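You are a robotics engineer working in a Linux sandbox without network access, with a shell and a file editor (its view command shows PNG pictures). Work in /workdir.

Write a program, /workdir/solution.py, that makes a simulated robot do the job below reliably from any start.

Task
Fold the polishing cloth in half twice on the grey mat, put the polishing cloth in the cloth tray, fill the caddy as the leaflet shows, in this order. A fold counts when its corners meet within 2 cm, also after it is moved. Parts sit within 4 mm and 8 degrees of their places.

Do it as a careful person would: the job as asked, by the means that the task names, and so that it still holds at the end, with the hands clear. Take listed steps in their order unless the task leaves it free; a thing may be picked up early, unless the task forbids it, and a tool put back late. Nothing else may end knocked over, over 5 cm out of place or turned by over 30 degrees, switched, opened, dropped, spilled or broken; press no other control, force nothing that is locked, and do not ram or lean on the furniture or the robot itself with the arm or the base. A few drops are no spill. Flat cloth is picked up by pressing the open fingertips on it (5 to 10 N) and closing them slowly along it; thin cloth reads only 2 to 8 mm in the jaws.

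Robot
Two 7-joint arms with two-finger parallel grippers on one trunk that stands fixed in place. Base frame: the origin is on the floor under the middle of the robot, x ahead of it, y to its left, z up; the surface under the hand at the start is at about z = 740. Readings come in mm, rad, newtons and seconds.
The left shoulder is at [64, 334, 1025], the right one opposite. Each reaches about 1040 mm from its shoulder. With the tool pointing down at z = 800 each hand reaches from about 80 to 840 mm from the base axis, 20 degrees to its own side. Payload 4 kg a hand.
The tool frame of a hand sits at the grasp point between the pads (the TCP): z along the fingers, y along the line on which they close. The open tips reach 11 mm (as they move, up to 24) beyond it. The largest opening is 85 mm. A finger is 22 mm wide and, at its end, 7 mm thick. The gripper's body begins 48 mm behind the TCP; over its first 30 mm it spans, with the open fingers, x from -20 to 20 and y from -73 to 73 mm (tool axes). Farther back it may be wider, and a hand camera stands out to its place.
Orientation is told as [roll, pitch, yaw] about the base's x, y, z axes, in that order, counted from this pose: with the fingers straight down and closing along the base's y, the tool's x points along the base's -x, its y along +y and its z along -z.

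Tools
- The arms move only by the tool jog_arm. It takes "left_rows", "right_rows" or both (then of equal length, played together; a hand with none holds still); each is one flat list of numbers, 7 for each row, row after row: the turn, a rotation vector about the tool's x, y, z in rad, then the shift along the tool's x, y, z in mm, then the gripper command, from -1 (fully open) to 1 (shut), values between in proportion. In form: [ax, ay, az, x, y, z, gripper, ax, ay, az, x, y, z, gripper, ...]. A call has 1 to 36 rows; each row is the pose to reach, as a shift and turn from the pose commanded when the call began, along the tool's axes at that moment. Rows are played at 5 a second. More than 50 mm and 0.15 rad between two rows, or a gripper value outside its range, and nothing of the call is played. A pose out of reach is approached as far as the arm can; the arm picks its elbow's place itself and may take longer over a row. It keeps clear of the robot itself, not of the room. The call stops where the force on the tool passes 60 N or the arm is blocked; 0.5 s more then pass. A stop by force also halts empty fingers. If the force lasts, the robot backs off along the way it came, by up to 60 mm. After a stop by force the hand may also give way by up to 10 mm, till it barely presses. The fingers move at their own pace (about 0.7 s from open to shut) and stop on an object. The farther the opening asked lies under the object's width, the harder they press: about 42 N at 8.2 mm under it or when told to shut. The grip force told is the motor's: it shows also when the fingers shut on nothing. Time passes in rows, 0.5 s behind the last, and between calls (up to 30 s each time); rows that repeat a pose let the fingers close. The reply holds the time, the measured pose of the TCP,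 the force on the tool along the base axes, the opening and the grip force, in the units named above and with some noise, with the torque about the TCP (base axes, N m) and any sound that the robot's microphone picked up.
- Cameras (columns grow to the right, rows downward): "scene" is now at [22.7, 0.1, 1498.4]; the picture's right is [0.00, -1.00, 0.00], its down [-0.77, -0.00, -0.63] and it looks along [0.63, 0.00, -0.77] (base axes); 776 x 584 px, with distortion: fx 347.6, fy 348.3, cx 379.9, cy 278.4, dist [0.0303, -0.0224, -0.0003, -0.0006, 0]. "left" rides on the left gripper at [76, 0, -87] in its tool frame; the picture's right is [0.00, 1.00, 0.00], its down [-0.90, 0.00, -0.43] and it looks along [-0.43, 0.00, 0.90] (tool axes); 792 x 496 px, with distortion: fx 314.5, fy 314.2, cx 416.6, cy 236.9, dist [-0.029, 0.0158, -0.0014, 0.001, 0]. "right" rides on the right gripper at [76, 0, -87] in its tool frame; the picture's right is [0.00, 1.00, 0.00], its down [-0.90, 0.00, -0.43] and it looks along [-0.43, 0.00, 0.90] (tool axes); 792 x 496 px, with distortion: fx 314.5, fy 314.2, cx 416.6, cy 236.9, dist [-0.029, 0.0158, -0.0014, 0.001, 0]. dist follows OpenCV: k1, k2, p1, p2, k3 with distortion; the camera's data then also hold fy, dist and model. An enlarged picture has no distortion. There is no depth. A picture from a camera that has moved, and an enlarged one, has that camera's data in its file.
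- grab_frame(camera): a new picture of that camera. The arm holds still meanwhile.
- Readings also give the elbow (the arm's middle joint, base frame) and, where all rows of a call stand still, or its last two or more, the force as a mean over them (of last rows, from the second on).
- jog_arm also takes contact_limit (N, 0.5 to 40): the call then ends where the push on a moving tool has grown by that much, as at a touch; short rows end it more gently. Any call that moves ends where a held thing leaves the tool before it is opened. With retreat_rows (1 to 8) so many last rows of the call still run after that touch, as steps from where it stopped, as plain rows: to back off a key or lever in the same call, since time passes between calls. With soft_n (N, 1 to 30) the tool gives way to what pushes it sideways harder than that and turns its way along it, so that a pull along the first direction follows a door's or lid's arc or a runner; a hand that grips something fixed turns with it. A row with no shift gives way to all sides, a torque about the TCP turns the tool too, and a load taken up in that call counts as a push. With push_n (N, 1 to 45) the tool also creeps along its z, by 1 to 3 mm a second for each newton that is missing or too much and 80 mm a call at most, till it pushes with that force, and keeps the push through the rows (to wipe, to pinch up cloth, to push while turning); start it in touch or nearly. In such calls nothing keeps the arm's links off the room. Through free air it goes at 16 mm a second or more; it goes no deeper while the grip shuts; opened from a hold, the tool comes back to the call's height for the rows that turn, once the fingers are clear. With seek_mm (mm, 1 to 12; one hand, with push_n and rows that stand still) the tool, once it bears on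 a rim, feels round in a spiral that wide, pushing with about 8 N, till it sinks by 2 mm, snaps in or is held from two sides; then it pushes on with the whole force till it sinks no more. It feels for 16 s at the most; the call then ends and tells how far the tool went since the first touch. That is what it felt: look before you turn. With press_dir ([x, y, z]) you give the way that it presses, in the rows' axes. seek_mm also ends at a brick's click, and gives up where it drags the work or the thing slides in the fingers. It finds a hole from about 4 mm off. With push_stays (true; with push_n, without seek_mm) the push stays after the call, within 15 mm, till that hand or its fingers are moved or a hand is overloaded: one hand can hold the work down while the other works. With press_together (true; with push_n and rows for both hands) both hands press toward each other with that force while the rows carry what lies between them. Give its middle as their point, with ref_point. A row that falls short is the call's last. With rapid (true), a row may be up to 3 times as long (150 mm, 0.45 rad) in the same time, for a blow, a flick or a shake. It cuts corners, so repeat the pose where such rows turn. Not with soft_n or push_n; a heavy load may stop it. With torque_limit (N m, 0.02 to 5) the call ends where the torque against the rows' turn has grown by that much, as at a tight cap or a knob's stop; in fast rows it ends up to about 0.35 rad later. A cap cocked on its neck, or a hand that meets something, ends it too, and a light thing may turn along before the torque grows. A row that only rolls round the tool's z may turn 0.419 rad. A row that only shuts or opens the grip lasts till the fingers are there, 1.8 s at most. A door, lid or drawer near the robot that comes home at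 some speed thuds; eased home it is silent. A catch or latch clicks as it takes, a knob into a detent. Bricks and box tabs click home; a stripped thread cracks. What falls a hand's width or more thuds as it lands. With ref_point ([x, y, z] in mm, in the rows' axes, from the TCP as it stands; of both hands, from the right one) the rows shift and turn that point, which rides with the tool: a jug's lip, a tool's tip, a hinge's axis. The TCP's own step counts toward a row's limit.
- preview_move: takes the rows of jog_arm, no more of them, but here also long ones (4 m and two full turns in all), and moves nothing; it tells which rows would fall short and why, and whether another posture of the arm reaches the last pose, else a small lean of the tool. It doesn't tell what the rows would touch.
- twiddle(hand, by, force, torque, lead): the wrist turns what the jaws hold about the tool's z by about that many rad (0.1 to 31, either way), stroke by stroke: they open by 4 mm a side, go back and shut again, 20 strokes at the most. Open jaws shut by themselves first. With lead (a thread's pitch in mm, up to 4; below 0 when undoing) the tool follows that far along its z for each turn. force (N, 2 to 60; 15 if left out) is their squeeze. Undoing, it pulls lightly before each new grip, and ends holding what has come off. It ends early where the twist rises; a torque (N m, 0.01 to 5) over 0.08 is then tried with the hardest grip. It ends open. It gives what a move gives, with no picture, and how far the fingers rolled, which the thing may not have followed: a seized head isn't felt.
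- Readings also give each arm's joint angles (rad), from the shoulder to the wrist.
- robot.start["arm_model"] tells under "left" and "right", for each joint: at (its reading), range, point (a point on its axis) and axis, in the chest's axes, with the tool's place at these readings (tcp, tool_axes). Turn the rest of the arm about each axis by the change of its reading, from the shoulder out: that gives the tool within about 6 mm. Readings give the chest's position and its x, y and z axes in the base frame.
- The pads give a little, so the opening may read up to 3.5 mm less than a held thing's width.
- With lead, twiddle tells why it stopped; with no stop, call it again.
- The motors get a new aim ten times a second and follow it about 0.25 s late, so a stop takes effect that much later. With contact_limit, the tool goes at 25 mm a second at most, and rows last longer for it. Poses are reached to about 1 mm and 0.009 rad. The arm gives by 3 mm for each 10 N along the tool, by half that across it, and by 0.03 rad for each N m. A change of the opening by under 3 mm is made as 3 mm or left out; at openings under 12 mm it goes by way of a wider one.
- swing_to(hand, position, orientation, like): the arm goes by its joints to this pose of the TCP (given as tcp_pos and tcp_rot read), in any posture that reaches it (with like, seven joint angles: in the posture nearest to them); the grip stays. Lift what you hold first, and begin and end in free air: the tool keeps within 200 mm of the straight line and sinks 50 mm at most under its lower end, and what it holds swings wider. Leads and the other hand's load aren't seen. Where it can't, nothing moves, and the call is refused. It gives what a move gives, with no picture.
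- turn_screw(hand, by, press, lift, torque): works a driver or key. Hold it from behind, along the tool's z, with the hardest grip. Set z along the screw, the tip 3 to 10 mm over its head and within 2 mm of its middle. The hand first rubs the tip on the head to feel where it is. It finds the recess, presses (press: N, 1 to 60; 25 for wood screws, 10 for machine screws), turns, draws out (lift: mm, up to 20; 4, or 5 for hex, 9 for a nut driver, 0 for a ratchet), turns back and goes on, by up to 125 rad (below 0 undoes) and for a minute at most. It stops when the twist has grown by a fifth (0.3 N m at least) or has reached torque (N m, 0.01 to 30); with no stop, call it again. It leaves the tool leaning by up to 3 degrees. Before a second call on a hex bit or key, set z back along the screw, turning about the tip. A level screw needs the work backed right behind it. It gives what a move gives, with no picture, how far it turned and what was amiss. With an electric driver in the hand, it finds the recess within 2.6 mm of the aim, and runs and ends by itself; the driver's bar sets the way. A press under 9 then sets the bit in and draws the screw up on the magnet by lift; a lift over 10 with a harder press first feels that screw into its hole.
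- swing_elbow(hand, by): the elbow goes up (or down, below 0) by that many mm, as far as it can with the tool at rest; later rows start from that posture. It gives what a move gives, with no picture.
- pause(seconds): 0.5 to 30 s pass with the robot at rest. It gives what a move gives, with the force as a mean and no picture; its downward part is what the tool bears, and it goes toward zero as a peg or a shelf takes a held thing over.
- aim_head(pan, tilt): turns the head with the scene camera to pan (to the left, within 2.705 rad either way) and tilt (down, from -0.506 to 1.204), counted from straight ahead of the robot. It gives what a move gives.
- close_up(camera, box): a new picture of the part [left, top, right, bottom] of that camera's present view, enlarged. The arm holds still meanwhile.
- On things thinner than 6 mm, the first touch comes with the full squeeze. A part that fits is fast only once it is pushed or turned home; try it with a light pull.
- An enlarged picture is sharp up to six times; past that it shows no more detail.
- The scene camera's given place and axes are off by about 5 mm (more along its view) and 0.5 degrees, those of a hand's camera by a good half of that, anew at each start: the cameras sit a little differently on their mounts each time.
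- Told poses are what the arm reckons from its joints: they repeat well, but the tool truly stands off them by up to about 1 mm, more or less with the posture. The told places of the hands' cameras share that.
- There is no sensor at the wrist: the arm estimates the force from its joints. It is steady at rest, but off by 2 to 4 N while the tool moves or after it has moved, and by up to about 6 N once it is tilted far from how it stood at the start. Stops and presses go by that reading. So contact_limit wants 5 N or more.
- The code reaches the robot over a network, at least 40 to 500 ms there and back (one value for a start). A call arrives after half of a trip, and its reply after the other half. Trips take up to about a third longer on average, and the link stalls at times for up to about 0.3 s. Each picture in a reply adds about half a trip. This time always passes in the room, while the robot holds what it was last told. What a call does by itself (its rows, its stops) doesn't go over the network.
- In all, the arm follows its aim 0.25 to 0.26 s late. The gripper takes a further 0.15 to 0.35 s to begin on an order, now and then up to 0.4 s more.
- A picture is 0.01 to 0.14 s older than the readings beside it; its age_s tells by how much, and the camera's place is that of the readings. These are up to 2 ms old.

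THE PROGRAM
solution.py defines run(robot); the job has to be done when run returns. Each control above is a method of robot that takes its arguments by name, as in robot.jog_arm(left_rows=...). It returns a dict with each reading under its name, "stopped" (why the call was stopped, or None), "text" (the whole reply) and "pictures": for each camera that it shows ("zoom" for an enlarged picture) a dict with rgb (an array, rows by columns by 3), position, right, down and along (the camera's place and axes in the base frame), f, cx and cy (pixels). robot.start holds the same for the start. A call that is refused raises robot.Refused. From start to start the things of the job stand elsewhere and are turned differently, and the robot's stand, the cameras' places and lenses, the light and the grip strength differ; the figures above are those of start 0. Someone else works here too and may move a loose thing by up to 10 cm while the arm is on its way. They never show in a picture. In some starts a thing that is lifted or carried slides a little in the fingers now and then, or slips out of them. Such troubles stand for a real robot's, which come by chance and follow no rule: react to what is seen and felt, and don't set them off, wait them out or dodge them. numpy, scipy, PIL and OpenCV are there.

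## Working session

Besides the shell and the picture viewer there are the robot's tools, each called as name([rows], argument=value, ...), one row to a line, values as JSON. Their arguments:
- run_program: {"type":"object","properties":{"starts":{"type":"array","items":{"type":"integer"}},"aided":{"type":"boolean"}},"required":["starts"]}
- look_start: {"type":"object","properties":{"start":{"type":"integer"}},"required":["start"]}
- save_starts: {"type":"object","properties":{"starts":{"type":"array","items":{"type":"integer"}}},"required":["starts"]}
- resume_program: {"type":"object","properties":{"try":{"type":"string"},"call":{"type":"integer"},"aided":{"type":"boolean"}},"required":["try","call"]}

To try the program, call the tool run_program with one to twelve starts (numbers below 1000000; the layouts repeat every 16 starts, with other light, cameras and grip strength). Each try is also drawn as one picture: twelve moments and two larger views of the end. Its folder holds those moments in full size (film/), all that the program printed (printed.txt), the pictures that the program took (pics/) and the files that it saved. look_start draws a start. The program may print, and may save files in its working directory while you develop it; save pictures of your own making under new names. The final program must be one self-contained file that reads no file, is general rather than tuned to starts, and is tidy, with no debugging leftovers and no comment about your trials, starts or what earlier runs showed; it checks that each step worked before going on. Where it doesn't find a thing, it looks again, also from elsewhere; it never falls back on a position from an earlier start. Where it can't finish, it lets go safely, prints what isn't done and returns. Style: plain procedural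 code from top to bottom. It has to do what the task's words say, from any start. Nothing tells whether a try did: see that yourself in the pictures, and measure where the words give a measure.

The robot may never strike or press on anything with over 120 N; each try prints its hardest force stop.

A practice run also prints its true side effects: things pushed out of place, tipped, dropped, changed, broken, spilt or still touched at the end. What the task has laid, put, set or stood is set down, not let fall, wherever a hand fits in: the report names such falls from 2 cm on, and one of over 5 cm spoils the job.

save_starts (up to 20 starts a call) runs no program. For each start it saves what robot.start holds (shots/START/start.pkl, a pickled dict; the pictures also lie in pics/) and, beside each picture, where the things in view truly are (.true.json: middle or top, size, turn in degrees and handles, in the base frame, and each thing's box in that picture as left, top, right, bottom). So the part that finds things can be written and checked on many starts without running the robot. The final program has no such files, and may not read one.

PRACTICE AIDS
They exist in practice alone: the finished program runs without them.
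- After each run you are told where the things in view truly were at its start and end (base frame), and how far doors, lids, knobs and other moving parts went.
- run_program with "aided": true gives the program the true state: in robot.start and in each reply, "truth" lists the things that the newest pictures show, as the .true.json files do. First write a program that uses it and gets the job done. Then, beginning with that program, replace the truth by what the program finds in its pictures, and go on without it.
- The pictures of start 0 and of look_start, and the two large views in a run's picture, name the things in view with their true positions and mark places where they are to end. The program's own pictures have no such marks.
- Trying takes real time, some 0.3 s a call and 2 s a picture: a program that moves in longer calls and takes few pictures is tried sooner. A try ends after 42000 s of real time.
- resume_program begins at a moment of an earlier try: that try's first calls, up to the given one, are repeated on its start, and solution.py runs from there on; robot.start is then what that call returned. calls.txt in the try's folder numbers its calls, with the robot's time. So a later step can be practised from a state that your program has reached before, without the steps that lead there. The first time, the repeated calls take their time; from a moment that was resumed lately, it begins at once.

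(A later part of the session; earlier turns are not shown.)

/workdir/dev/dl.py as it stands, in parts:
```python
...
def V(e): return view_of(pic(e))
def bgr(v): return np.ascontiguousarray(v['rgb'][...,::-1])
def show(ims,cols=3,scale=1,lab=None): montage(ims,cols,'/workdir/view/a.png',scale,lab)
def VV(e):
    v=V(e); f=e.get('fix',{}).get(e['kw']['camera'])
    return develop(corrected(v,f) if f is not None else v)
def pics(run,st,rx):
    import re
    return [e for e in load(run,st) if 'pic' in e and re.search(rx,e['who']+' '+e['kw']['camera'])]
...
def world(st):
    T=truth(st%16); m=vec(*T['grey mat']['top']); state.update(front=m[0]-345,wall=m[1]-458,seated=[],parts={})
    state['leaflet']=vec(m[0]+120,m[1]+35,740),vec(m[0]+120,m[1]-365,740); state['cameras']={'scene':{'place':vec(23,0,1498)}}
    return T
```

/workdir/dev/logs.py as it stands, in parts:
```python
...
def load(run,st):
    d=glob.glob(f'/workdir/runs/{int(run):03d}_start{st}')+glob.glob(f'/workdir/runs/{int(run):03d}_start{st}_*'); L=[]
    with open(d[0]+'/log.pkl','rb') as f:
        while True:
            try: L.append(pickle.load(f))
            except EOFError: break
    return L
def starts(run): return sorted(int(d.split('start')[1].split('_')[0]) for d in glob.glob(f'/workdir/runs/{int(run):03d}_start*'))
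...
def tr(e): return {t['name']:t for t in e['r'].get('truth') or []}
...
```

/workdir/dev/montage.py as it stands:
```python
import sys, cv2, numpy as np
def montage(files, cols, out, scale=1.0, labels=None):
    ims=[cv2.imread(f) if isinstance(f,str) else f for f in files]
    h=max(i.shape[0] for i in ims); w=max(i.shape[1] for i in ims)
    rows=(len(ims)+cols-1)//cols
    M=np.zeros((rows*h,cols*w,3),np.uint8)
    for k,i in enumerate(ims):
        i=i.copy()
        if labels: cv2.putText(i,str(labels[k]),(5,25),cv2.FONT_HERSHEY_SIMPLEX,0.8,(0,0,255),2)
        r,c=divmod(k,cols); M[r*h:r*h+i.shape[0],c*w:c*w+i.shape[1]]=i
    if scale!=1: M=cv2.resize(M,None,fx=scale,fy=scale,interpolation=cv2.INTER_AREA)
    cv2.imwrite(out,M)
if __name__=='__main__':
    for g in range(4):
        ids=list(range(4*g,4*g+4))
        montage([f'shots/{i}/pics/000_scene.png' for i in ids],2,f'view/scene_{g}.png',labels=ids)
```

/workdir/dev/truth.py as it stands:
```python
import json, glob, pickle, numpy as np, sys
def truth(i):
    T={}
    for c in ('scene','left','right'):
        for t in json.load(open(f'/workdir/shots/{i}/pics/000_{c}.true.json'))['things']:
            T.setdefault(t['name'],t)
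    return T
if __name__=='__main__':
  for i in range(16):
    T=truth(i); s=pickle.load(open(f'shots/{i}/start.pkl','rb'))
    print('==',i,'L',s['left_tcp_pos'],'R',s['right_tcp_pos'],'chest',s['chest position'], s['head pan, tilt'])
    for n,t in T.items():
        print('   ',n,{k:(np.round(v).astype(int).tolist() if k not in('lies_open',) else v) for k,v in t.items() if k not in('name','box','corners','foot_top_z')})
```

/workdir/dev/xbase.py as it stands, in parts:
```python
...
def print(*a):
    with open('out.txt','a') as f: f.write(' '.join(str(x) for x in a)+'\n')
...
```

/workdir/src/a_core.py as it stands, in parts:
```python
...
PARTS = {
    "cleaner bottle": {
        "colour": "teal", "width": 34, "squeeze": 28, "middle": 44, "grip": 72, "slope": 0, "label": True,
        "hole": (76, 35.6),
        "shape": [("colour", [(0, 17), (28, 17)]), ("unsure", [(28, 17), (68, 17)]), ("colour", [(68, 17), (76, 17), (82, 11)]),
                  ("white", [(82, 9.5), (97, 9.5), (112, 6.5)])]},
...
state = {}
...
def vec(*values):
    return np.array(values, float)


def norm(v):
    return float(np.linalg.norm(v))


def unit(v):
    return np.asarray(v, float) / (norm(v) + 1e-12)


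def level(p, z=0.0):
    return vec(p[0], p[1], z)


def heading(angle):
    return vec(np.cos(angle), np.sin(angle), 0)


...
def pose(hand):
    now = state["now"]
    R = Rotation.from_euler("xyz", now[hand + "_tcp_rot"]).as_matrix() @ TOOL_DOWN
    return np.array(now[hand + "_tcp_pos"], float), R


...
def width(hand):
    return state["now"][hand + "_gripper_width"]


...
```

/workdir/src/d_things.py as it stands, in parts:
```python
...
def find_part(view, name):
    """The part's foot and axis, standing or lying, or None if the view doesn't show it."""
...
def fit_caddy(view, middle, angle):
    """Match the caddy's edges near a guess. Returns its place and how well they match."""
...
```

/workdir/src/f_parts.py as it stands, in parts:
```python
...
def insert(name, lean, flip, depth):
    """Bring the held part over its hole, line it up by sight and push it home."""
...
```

View /workdir/view/a.png

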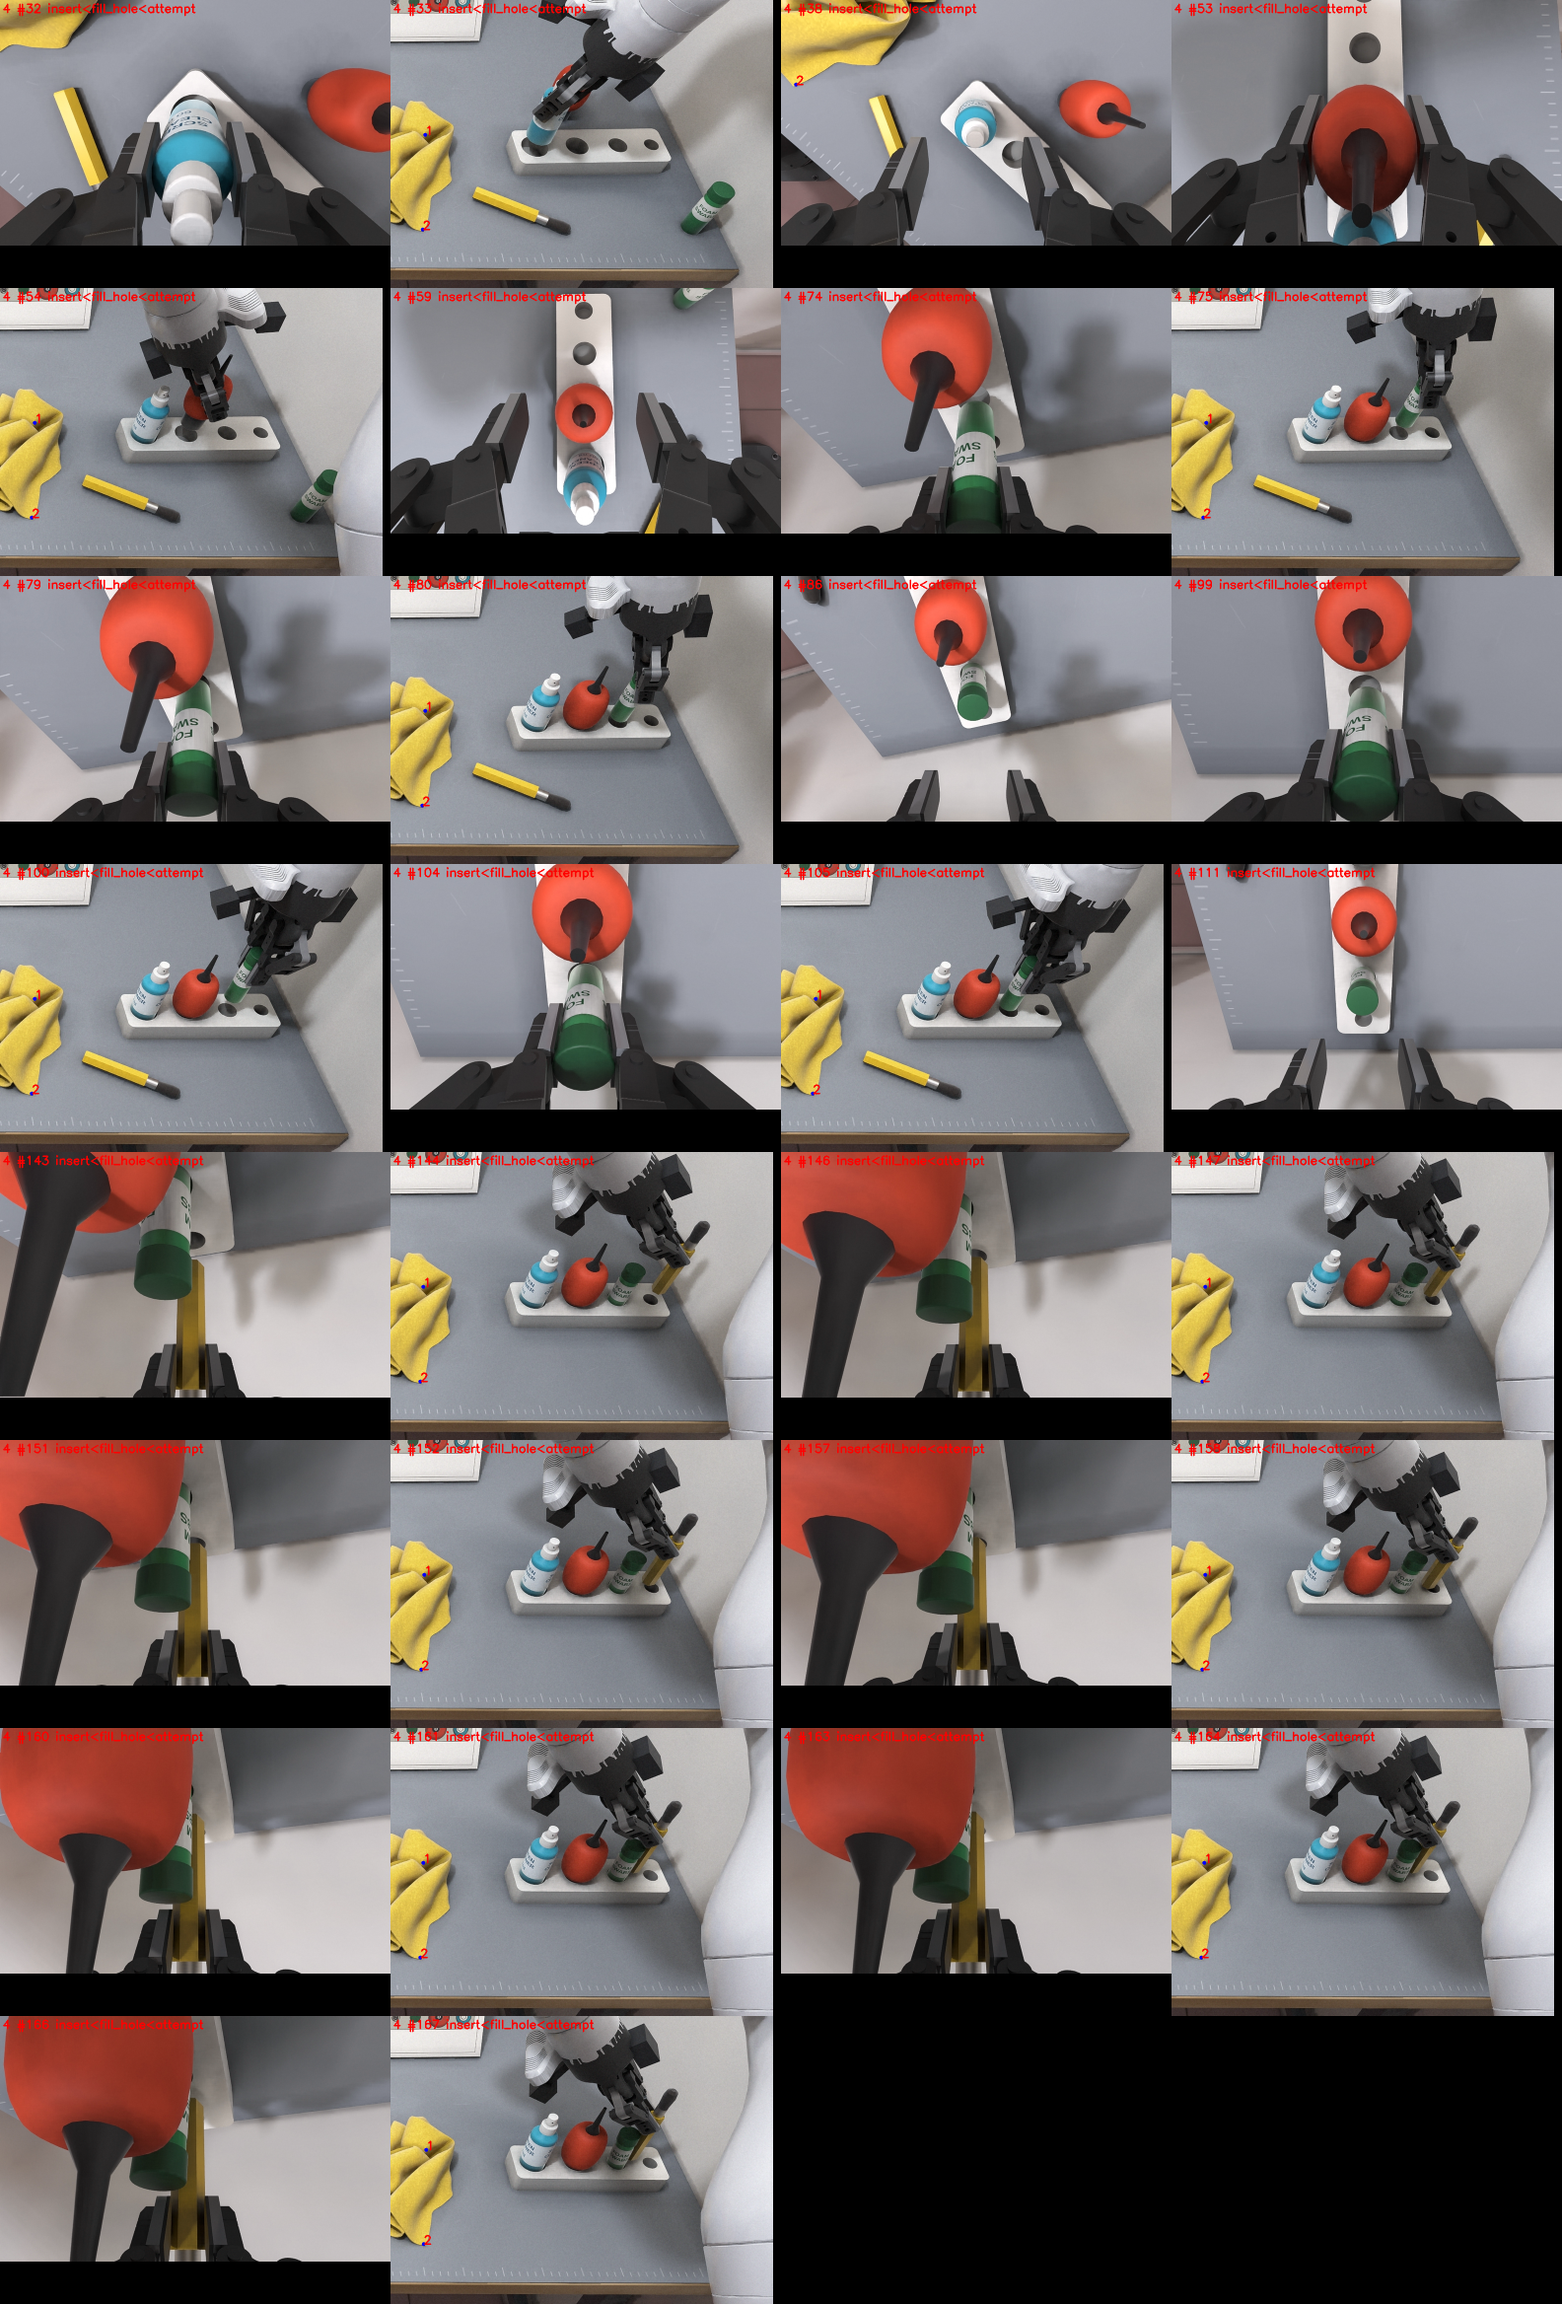

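```bash
cd /workdir; python3 - <<'E'
exec(open('dev/dl.py').read())
for st in (0,4,7,8,11,12):
    L=load(14,st)
    for i,e in enumerate(L):
        if 'seek_mm' in e['kw']:
            ex=[l for l in e['r']['text'].split('\n') if l and not l.startswith(('clock','left_','right_','chest','head','truth'))]
            print(st,e['n'],round(e['r']['clock']-[x for x in L[:i] if 'clock' in x['r']][-1]['r']['clock'],1),e['r']['right_gripper_width'],' '.join(ex)[:330])
E
grep -n "take<" runs/014_start8/out.txt | sed -n 1,6p | cut -c1-260
```

```text
0 72 18.6 24.4 right joints allow a turn about the tool's z of: [4.189, -3.142] the right tool went since the first touch: [0.3, -0.4, -1.2]
4 83 5.8 24.8 right joints allow a turn about the tool's z of: [5.236, -2.094] the right tool went since the first touch: [-3.0, -3.2, -23.1] stopped in row 4 (right hand): it sank and bears again, or is held from two sides; the commanded pose is now the measured one
4 108 9.6 24.5 right joints allow a turn about the tool's z of: [5.585, -1.745] the right tool went since the first touch: [-3.9, -3.3, -23.4] stopped in row 4 (right hand): it sank and bears again, or is held from two sides; the commanded pose is now the measured one
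4 155 17.2 18.0 right joints allow a turn about the tool's z of: [4.887, -2.269] the right tool went since the first touch: [-0.9, 0.0, -0.1]
7 33 17.3 33.2 right joints allow a turn about the tool's z of: [3.84, -3.84] the right tool went since the first touch: [4.1, 4.4, -2.4]
7 38 17.3 32.8 right joints allow a turn about the tool's z of: [3.84, -4.014] the right tool went since the first touch: [-3.8, 1.8, -2.6]
7 45 16.2 32.8 right joints allow a turn about the tool's z of: [3.665, -3.84] the right tool went since the first touch: [-5.6, 2.8, -25.0] stopped in row 4 (right hand): it sank and bears again, or is held from two sides; the commanded pose is now the measured one
8 118 17.3 17.8 right joints allow a turn about the tool's z of: [4.712, -3.142] the right tool went since the first touch: [-0.5, 0.0, -0.6]
8 124 14.5 17.8 right joints allow a turn about the tool's z of: [4.712, -3.142] the right tool went since the first touch: [-1.4, -3.4, -24.0] stopped in row 4 (right hand): it sank and bears again, or is held from two sides; the commanded pose is now the measured one
11 34 18.8 33.6 right joints allow a turn about the tool's z of: [4.363, -2.793] the right tool went since the first touch: [-8.0, -4.6, -18.5]
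12 92 9.4 43.2 right joints allow a turn about the tool's z of: [1.047, -5.236] the right tool went since the first touch: [-1.5, 3.7, -22.7] stopped in row 4 (right hand): it sank and bears again, or is held from two sides; the commanded pose is now the measured one
12 137 11.8 24.3 right joints allow a turn about the tool's z of: [3.665, -2.967] the right tool went since the first touch: [-5.4, 5.8, -23.2] stopped in row 4 (right hand): it sank and bears again, or is held from two sides; the commanded pose is now the measured one
45:#19 [44 131] swing swing<travel<take<fill_hole |r [479.2,-338.3,969.8] F[1,-1,2] w85.0 e[211,-305,1417] j0.83 
48:#21 [46 140] close take<fill_hole<attempt right
50:#22 [47 144] jog_a take<fill_hole<attempt |r [479.6,-525.9,909.0] F[3,8,6] w54.2 e[242,-369,1402] j0.73 
51:#23 [49 148] jog_a take<fill_hole<attempt |r [477.2,-526.3,904.0] F[2,4,2] w54.2 e[245,-368,1401] j0.72 stopped in row 1 (right hand): the force on the tool changed by as much as was asked; the commanded pose now lies on the row's line,as far along as the t
66:#28 [63 191] swing swing<travel<take<fill_hole |r [479.1,-338.3,970.2] F[1,0,1] w54.2 e[211,-311,1417] j0.83 
69:#30 [65 199] close take<fill_hole<attempt right
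```

```bash
cd /workdir; cat > dev/q1.py <<'E'
exec(open('dev/dl.py').read())
def note(*a): pass
np.set_printoptions(precision=1,suppress=True)
for st in (0,4,7,8,11,12):
    world(st); L=load(14,st)
    for i,e in enumerate(L):
        if 'pic' not in e or e['kw']['camera']!='right': continue
        T=tr(e)
        if 'four-hole caddy' not in T and 'take' not in e['who']: continue
        v=VV(e); p,R=e['aim']['right']
        if e['who'].startswith('take'):
            nm=min((n for n in PARTS if n in T),key=lambda n:norm(level(vec(*T[n]['centre'])-p)))
            if T[nm]['tilt']>20: continue
            state['caddy']=(vec(0,0,0),0)
            f=find_part(v,nm)
            if f: d=level(f[0]-vec(*T[nm]['centre'])); print(st,e['n'],nm[:6].ljust(6),'along cam x,y',d@unit(level(R[:,0])),d@R[:,1],'lean',round(np.arccos(-R[2,2]),2)) if 0 else print(st,e['n'],nm[:6].ljust(6),vec(d@unit(level(R[:,0])),d@R[:,1]),round(R[2,0],1))
        elif e['who'].startswith(('calibrate<','insert')):
            c=T['four-hole caddy']; a=np.radians(c['yaw']+90)
            (m,an),q=max((fit_caddy(v,vec(*c['centre']),a+k) for k in (0,np.pi)),key=lambda f:f[1])
            d=level(m-vec(*c['centre']))
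            if q>.42: print(st,e['n'],'CADDY ',vec(d@unit(level(R[:,0])),d@R[:,1]),round(R[2,0],1),round(q,2))
E
python3 dev/q1.py | awk '{printf "%s | ", $0; if (NR%3==0) print ""}'
```

```text
0 14 CADDY  [-1.2  0.2] 0.5 0.89 | 0 21 cleane [-1.1 -0.4] 0.7 | 0 33 CADDY  [0.2 0.7] 0.7 0.42 | 
0 40 dust b [ 1.1 -0.5] -0.5 | 0 46 CADDY  [-0.9 -0.9] -0.5 0.46 | 0 57 swab t [-1.  -0.3] 0.0 | 
0 65 CADDY  [-0.5 -0.2] -0.0 0.46 | 0 75 CADDY  [ 0.2 -1. ] 0.0 0.48 | 4 16 CADDY  [ 0.4 -0.6] 0.5 0.91 | 
4 24 cleane [-0.1  0.1] 0.3 | 4 47 dust b [ 1.  -0.1] 0.5 | 4 59 CADDY  [ 1.5 -0.3] 0.5 0.6 | 
4 68 swab t [-0.9 -0.9] -0.3 | 4 93 swab t [-3.2 -1.3] 0.0 | 7 14 CADDY  [ 0.8 -1.2] 0.5 0.89 | 
7 20 cleane [-1.4 -0.7] -0.0 | 7 26 CADDY  [-0.6 -1. ] -0.0 0.59 | 7 30 CADDY  [-0.9 -1. ] -0.0 0.56 | 
7 35 CADDY  [-1.7 -1.5] 0.0 0.5 | 7 40 CADDY  [-0.9 -1.1] -0.0 0.52 | 7 42 CADDY  [-1.  -1.4] -0.0 0.53 | 
7 48 CADDY  [-0.7 -1.9] -0.1 0.69 | 7 53 dust b [-0.5 -0.4] 0.5 | 7 65 CADDY  [-1.3 -0.9] 0.5 0.6 | 
7 71 swab t [-1.2 -1. ] -0.0 | 7 79 CADDY  [0.  0.2] 0.0 0.44 | 7 84 CADDY  [ 0.9 -0. ] 0.0 0.46 | 
8 14 CADDY  [ 0.7 -0.2] 0.5 0.89 | 8 21 cleane [-4.   0.2] -0.3 | 8 30 cleane [-4.   0.1] -0.3 | 
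8 39 cleane [-4.2  0.2] -0.3 | 8 48 dust b [ 0.9 -1.3] 0.5 | 8 59 CADDY  [ 0.5 -2. ] 0.5 0.74 | 
8 65 swab t [-0.5  0.3] 0.0 | 8 73 CADDY  [-1.3  1. ] -0.0 0.47 | 8 78 CADDY  [-1.3  1.1] 0.0 0.58 | 
11 14 CADDY  [-0.8 -0. ] 0.5 0.9 | 11 21 cleane [-3.1 -0.3] -0.3 | 11 27 CADDY  [-1.1 -1. ] -0.3 0.45 | 
11 31 CADDY  [-0.7 -1. ] -0.3 0.42 | 11 44 dust b [0.4 1.1] 0.5 | 11 65 dust b [0.4 1. ] 0.5 | 
11 84 dust b [0.4 1.3] 0.5 | 11 94 swab t [-0.9 -0.3] -0.3 | 12 14 CADDY  [-0.2  0.2] 0.5 0.89 | 
12 20 cleane [ 0.  -0.1] 0.3 | 12 26 CADDY  [0.  0.1] 0.3 0.58 | 12 31 CADDY  [0.6 0.5] 0.3 0.74 | 
12 36 dust b [ 1.  -1.2] 0.5 | 12 55 dust b [ 0.5 -0.5] 0.5 | 12 74 dust b [ 0.3 -0.3] 0.5 | 
12 102 swab t [-1.2  0.2] -0.3 | 12 123 swab t [-0.1 -0. ] 0.0 | 12 140 CADDY  [-0.5  0.2] 0.0 0.51 | 
12 183 lens b [-124.   22.] 0.5 | 12 190 lens b [-124.5   18.9] 0.5 | 
```

```bash
cd /workdir; cat > dev/q2.py <<'E'
exec(open('dev/dl.py').read())
np.set_printoptions(precision=1,suppress=True)
for st in (4,8,11,12):
    L=load(14,st); prev=None
    for i,e in enumerate(L):
        if 'right_tcp_pos' in e['r']: state['now']=e['r']
        T=tr(e)
        if 'pic' in e and 'lens brush' in T and 15<width('right')<20 and e['kw']['camera']=='right':
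            p,R=pose('right'); b=T['lens brush']; c=T.get('four-hole caddy')
            s=''
            if c:
                a=np.radians(c['yaw']+90); hs=[vec(*c['centre'])+k*84*heading(a) for k in (1,-1)]; h=min(hs,key=lambda h:norm(level(h-vec(*b['centre']))))
                s=(vec(*b['centre'])-h)[:2]
            print(st,e['n'],R.T@(vec(*b['centre'])-p),'lean',round(np.arccos(-R[2,2]),2),b['tilt'],b['foot_top_z'],b['size'],s)
E
python3 dev/q2.py; grep -A14 "took lens" runs/014_start8/out.txt | tail -15 | cut -c1-180
```

```text
4 143 [ 0.8 -0.1 24.9] lean 0.8 0 [788.0, 913.0] [16.0, 18.0, 125.0] [-1. -1.]
4 146 [ 1.   0.1 24.4] lean 0.8 0 [778.0, 904.0] [16.0, 18.0, 125.0] [3. 8.]
4 151 [ 1.4 -0.1 24.5] lean 0.8 0 [777.0, 902.0] [16.0, 18.0, 125.0] [3. 8.]
4 157 [-0.  -0.5 24.4] lean 0.79 1 [772.0, 897.0] [16.0, 18.0, 125.0] [1. 7.]
4 160 [ 0.8 -0.6 24.5] lean 0.79 1 [775.0, 900.0] [16.0, 18.0, 125.0] [ 5. 25.]
4 163 [ 0.3 -0.6 24.5] lean 0.79 1 [775.0, 901.0] [16.0, 18.0, 125.0] [ 5.5 27. ]
4 166 [ 0.4  0.2 24.2] lean 0.79 0 [775.0, 900.0] [16.0, 18.0, 125.0] [ 7.5 28. ]
8 108 [-0.2 -0.2 23.1] lean 0.8 1 [789.0, 914.0] [16.0, 18.0, 125.0] [-1.1  1. ]
8 110 [-0.4 -0.5 24.1] lean 0.8 1 [779.0, 904.0] [16.0, 18.0, 125.0] [-0.1  4. ]
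8 114 [ 0.  -0.2 23.5] lean 0.8 1 [777.0, 902.0] [16.0, 18.0, 125.0] [0.9 4. ]
8 120 [-0.5 -0.7 23.1] lean 0.78 2 [773.0, 899.0] [16.0, 18.0, 125.0] [-0.7  6.8]
11 150 [-0.2  0.3 23.8] lean 0.8 0 [790.0, 915.0] [16.0, 18.0, 125.0] [-0.2 -0.3]
11 152 [-0.6  0.5 24.1] lean 0.8 0 [780.0, 905.0] [16.0, 18.0, 125.0] [0.8 3.7]
11 156 [-0.9  0.1 22.8] lean 0.8 1 [776.0, 901.0] [16.0, 18.0, 125.0] [-0.2  3.7]
12 169 [ 1.4  0.2 22.3] lean 1.0 1 [790.0, 915.0] [16.0, 18.0, 125.0] [-0.3 -1.9]
took lens brush [635,-242,748] [-0.9,0.45,0] 17.80 30.40
#104 [248 801] jog_a take<fill_hole<attempt |r [562.5,-205.6,787.2] F[2,1,1] w17.8 e[300,-141,1315] j0.21 
go [550,-206,1010] 46.54 13 [array([ 562.61739233, -205.93340956,  787.45369264]), array([ 550.43810193, -205.93340956, 1010.        ])]
#105 [250 811] jog_a go<travel<insert |r [549.5,-206.2,1009.8] F[0,2,1] w17.8 e[162,-262,1427] j0.58 
#106 [259 845] swing swing<travel<insert<fill_hole |r [378.8,-168.8,1010.3] F[2,-2,1] w17.8 e[243,-161,1364] j0.21 
go [429,-168,868] 16.59 13 [array([ 378.8, -168.8, 1010.3]), array([ 428.78399583, -168.36409106,  868.46567383])]
#107 [261 853] jog_a go<travel<insert |r [428.5,-167.8,867.9] F[1,-2,1] w17.8 e[312,-118,1287] j0.46 
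#108 [261 855] close insert<fill_hole<attempt right
caddy [412,-271,5] 0.41
caddy [402,-269,4] 0.28
grip lens brush [6.84,0.8,0.52] -0.10 0.92 0.85
#109 [264 864] jog_a insert<fill_hole<attempt |r [430.0,-164.1,857.5] F[2,-2,1] w17.8 e[316,-113,1279] j0.47 
#110 [264 867] close insert<fill_hole<attempt right
caddy [403,-269,4] 0.26
caddy [403,-269,4] 0.26
```

```bash
cd /workdir; cat > dev/q3.py <<'E'
exec(open('dev/dl.py').read())
np.set_printoptions(precision=0,suppress=True)
for run in (12,13,14):
  for st in starts(run):
    L=load(run,st); out=[]
    for i,e in enumerate(L):
        if 'right_tcp_pos' in e['r']: state['now']=e['r']
        if 'left the tool' in e['r'].get('text',''): out.append(f"LEFT#{e['n']}")
        T=tr(e)
        if 'pic' in e and 'now' in state and state['now']['right_finger_force']>3:
            p,R=pose('right')
            for n in PARTS:
                if n in T and norm(vec(*T[n]['centre'])-p)<45 and abs(width('right')-PARTS[n]['width'])<8:
                    d=vec(*T[n]['centre'])-p; out.append(f"{n[:3]}{e['n']}:{d@unit(level(R[:,0])):.0f},{d[2]:.0f},t{T[n]['tilt']}")
    print(run,st,' '.join(out[::2]))
E
python3 dev/q3.py
```

```text
12 7 
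13 0 swa34:2,-30,t0 len72:20,-11,t1 len95:21,-5,t1
13 4 
13 7 
13 8 
13 11 cle27:4,-16,t0 swa80:4,-30,t0
13 13 cle31:3,-17,t0 swa89:1,-30,t0 swa92:1,-35,t2 swa95:4,-34,t6
14 0 cle27:0,-16,t0 dus46:-2,5,t2 swa69:1,-33,t1
14 4 cle32:0,-16,t0 dus53:-1,4,t1 swa74:1,-31,t1 swa79:2,-31,t1 swa99:3,-26,t0 swa104:3,-26,t1 len143:-17,-18,t0 len146:-17,-18,t0 len151:-17,-18,t0 len157:-17,-17,t1 len160:-17,-18,t1 len163:-17,-17,t1 len166:-17,-17,t0
14 7 cle26:2,-16,t0 cle35:2,-14,t1 cle42:2,-12,t2 dus60:2,4,t0
14 8 dus54:-0,5,t1 len108:-17,-16,t1 len114:-17,-16,t1 len120:-17,-16,t2
14 11 cle27:3,-17,t0 dus52:-0,4,t1 dus71:-1,10,t0 swa102:1,-31,t1 swa107:2,-30,t3 swa110:2,-31,t3 swa113:2,-31,t2 len150:-17,-16,t0 len156:-17,-15,t1
14 12 cle26:1,-15,t0 dus43:0,4,t0 dus62:-0,8,t1 dus81:0,9,t1 dus84:-0,10,t1 dus89:1,10,t2 swa111:1,-31,t1 swa133:2,-29,t1 len169:20,-11,t1
```

```bash
cd /workdir; cat > dev/q4.py <<'E'
exec(open('dev/dl.py').read())
def note(*a): pass
np.set_printoptions(precision=1,suppress=True)
for st in (0,4,7,8,11,12):
    world(st); out=[]
    for e in pics(14,st,'^insert.* scene'):
        T=tr(e)
        if 'four-hole caddy' not in T: out.append('none'); continue
        v=VV(e); c=T['four-hole caddy']; a=np.radians(c['yaw']+90)
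        (m,an),q=max((fit_caddy(v,vec(*c['centre']),a+k) for k in (0,np.pi)),key=lambda f:f[1])
        d=level(m-vec(*c['centre'])); out.append(f"{e['n']}:{d[0]:.1f},{d[1]:.1f} q{q:.2f}")
    print(st,' | '.join(out))
ims=[]
for st in (4,11):
    e=pics(14,st,'^take')[-1]; ims.append(bgr(V(e)))
e=pics(14,12,'^insert')[-1]; ims.append(bgr(V(e)))
e=pics(14,11,'^insert')[-1]; ims.append(bgr(V(e)))
show(ims,4,0.5)
E
python3 dev/q4.py
```

```text
0 28:-1.9,0.1 q0.51
4 33:0.3,0.3 q0.74 | 54:0.8,-0.5 q0.66 | 75:0.7,-0.6 q0.58 | 80:0.7,-0.5 q0.54 | 100:0.4,-0.3 q0.59 | 105:0.4,-0.3 q0.56 | 144:1.0,-0.7 q0.52 | 147:1.0,-0.6 q0.49 | 152:1.0,-0.7 q0.48 | 158:1.0,-0.6 q0.47 | 161:1.0,-0.9 q0.52 | 164:0.5,-1.0 q0.51 | 167:0.9,-0.5 q0.52
7 60:-0.1,1.2 q0.69
8 115:0.2,0.1 q0.53 | 121:-0.2,0.3 q0.51
11 53:-0.9,0.8 q0.28 | 72:-0.8,-0.2 q0.31 | 103:-1.5,0.3 q0.37 | 108:-1.4,0.0 q0.35 | 111:-1.4,0.2 q0.33 | 114:-1.1,0.2 q0.37 | 157:-1.1,0.8 q0.24
12 43:-0.3,-0.8 q0.60 | 62:-0.1,-0.6 q0.61 | 81:-0.1,-0.7 q0.61 | 84:-0.1,-0.7 q0.58 | 89:-0.1,-0.7 q0.54 | 111:-0.4,-0.0 q0.46 | 134:-0.4,-0.1 q0.46 | 170:-1.2,1.8 q0.07
```

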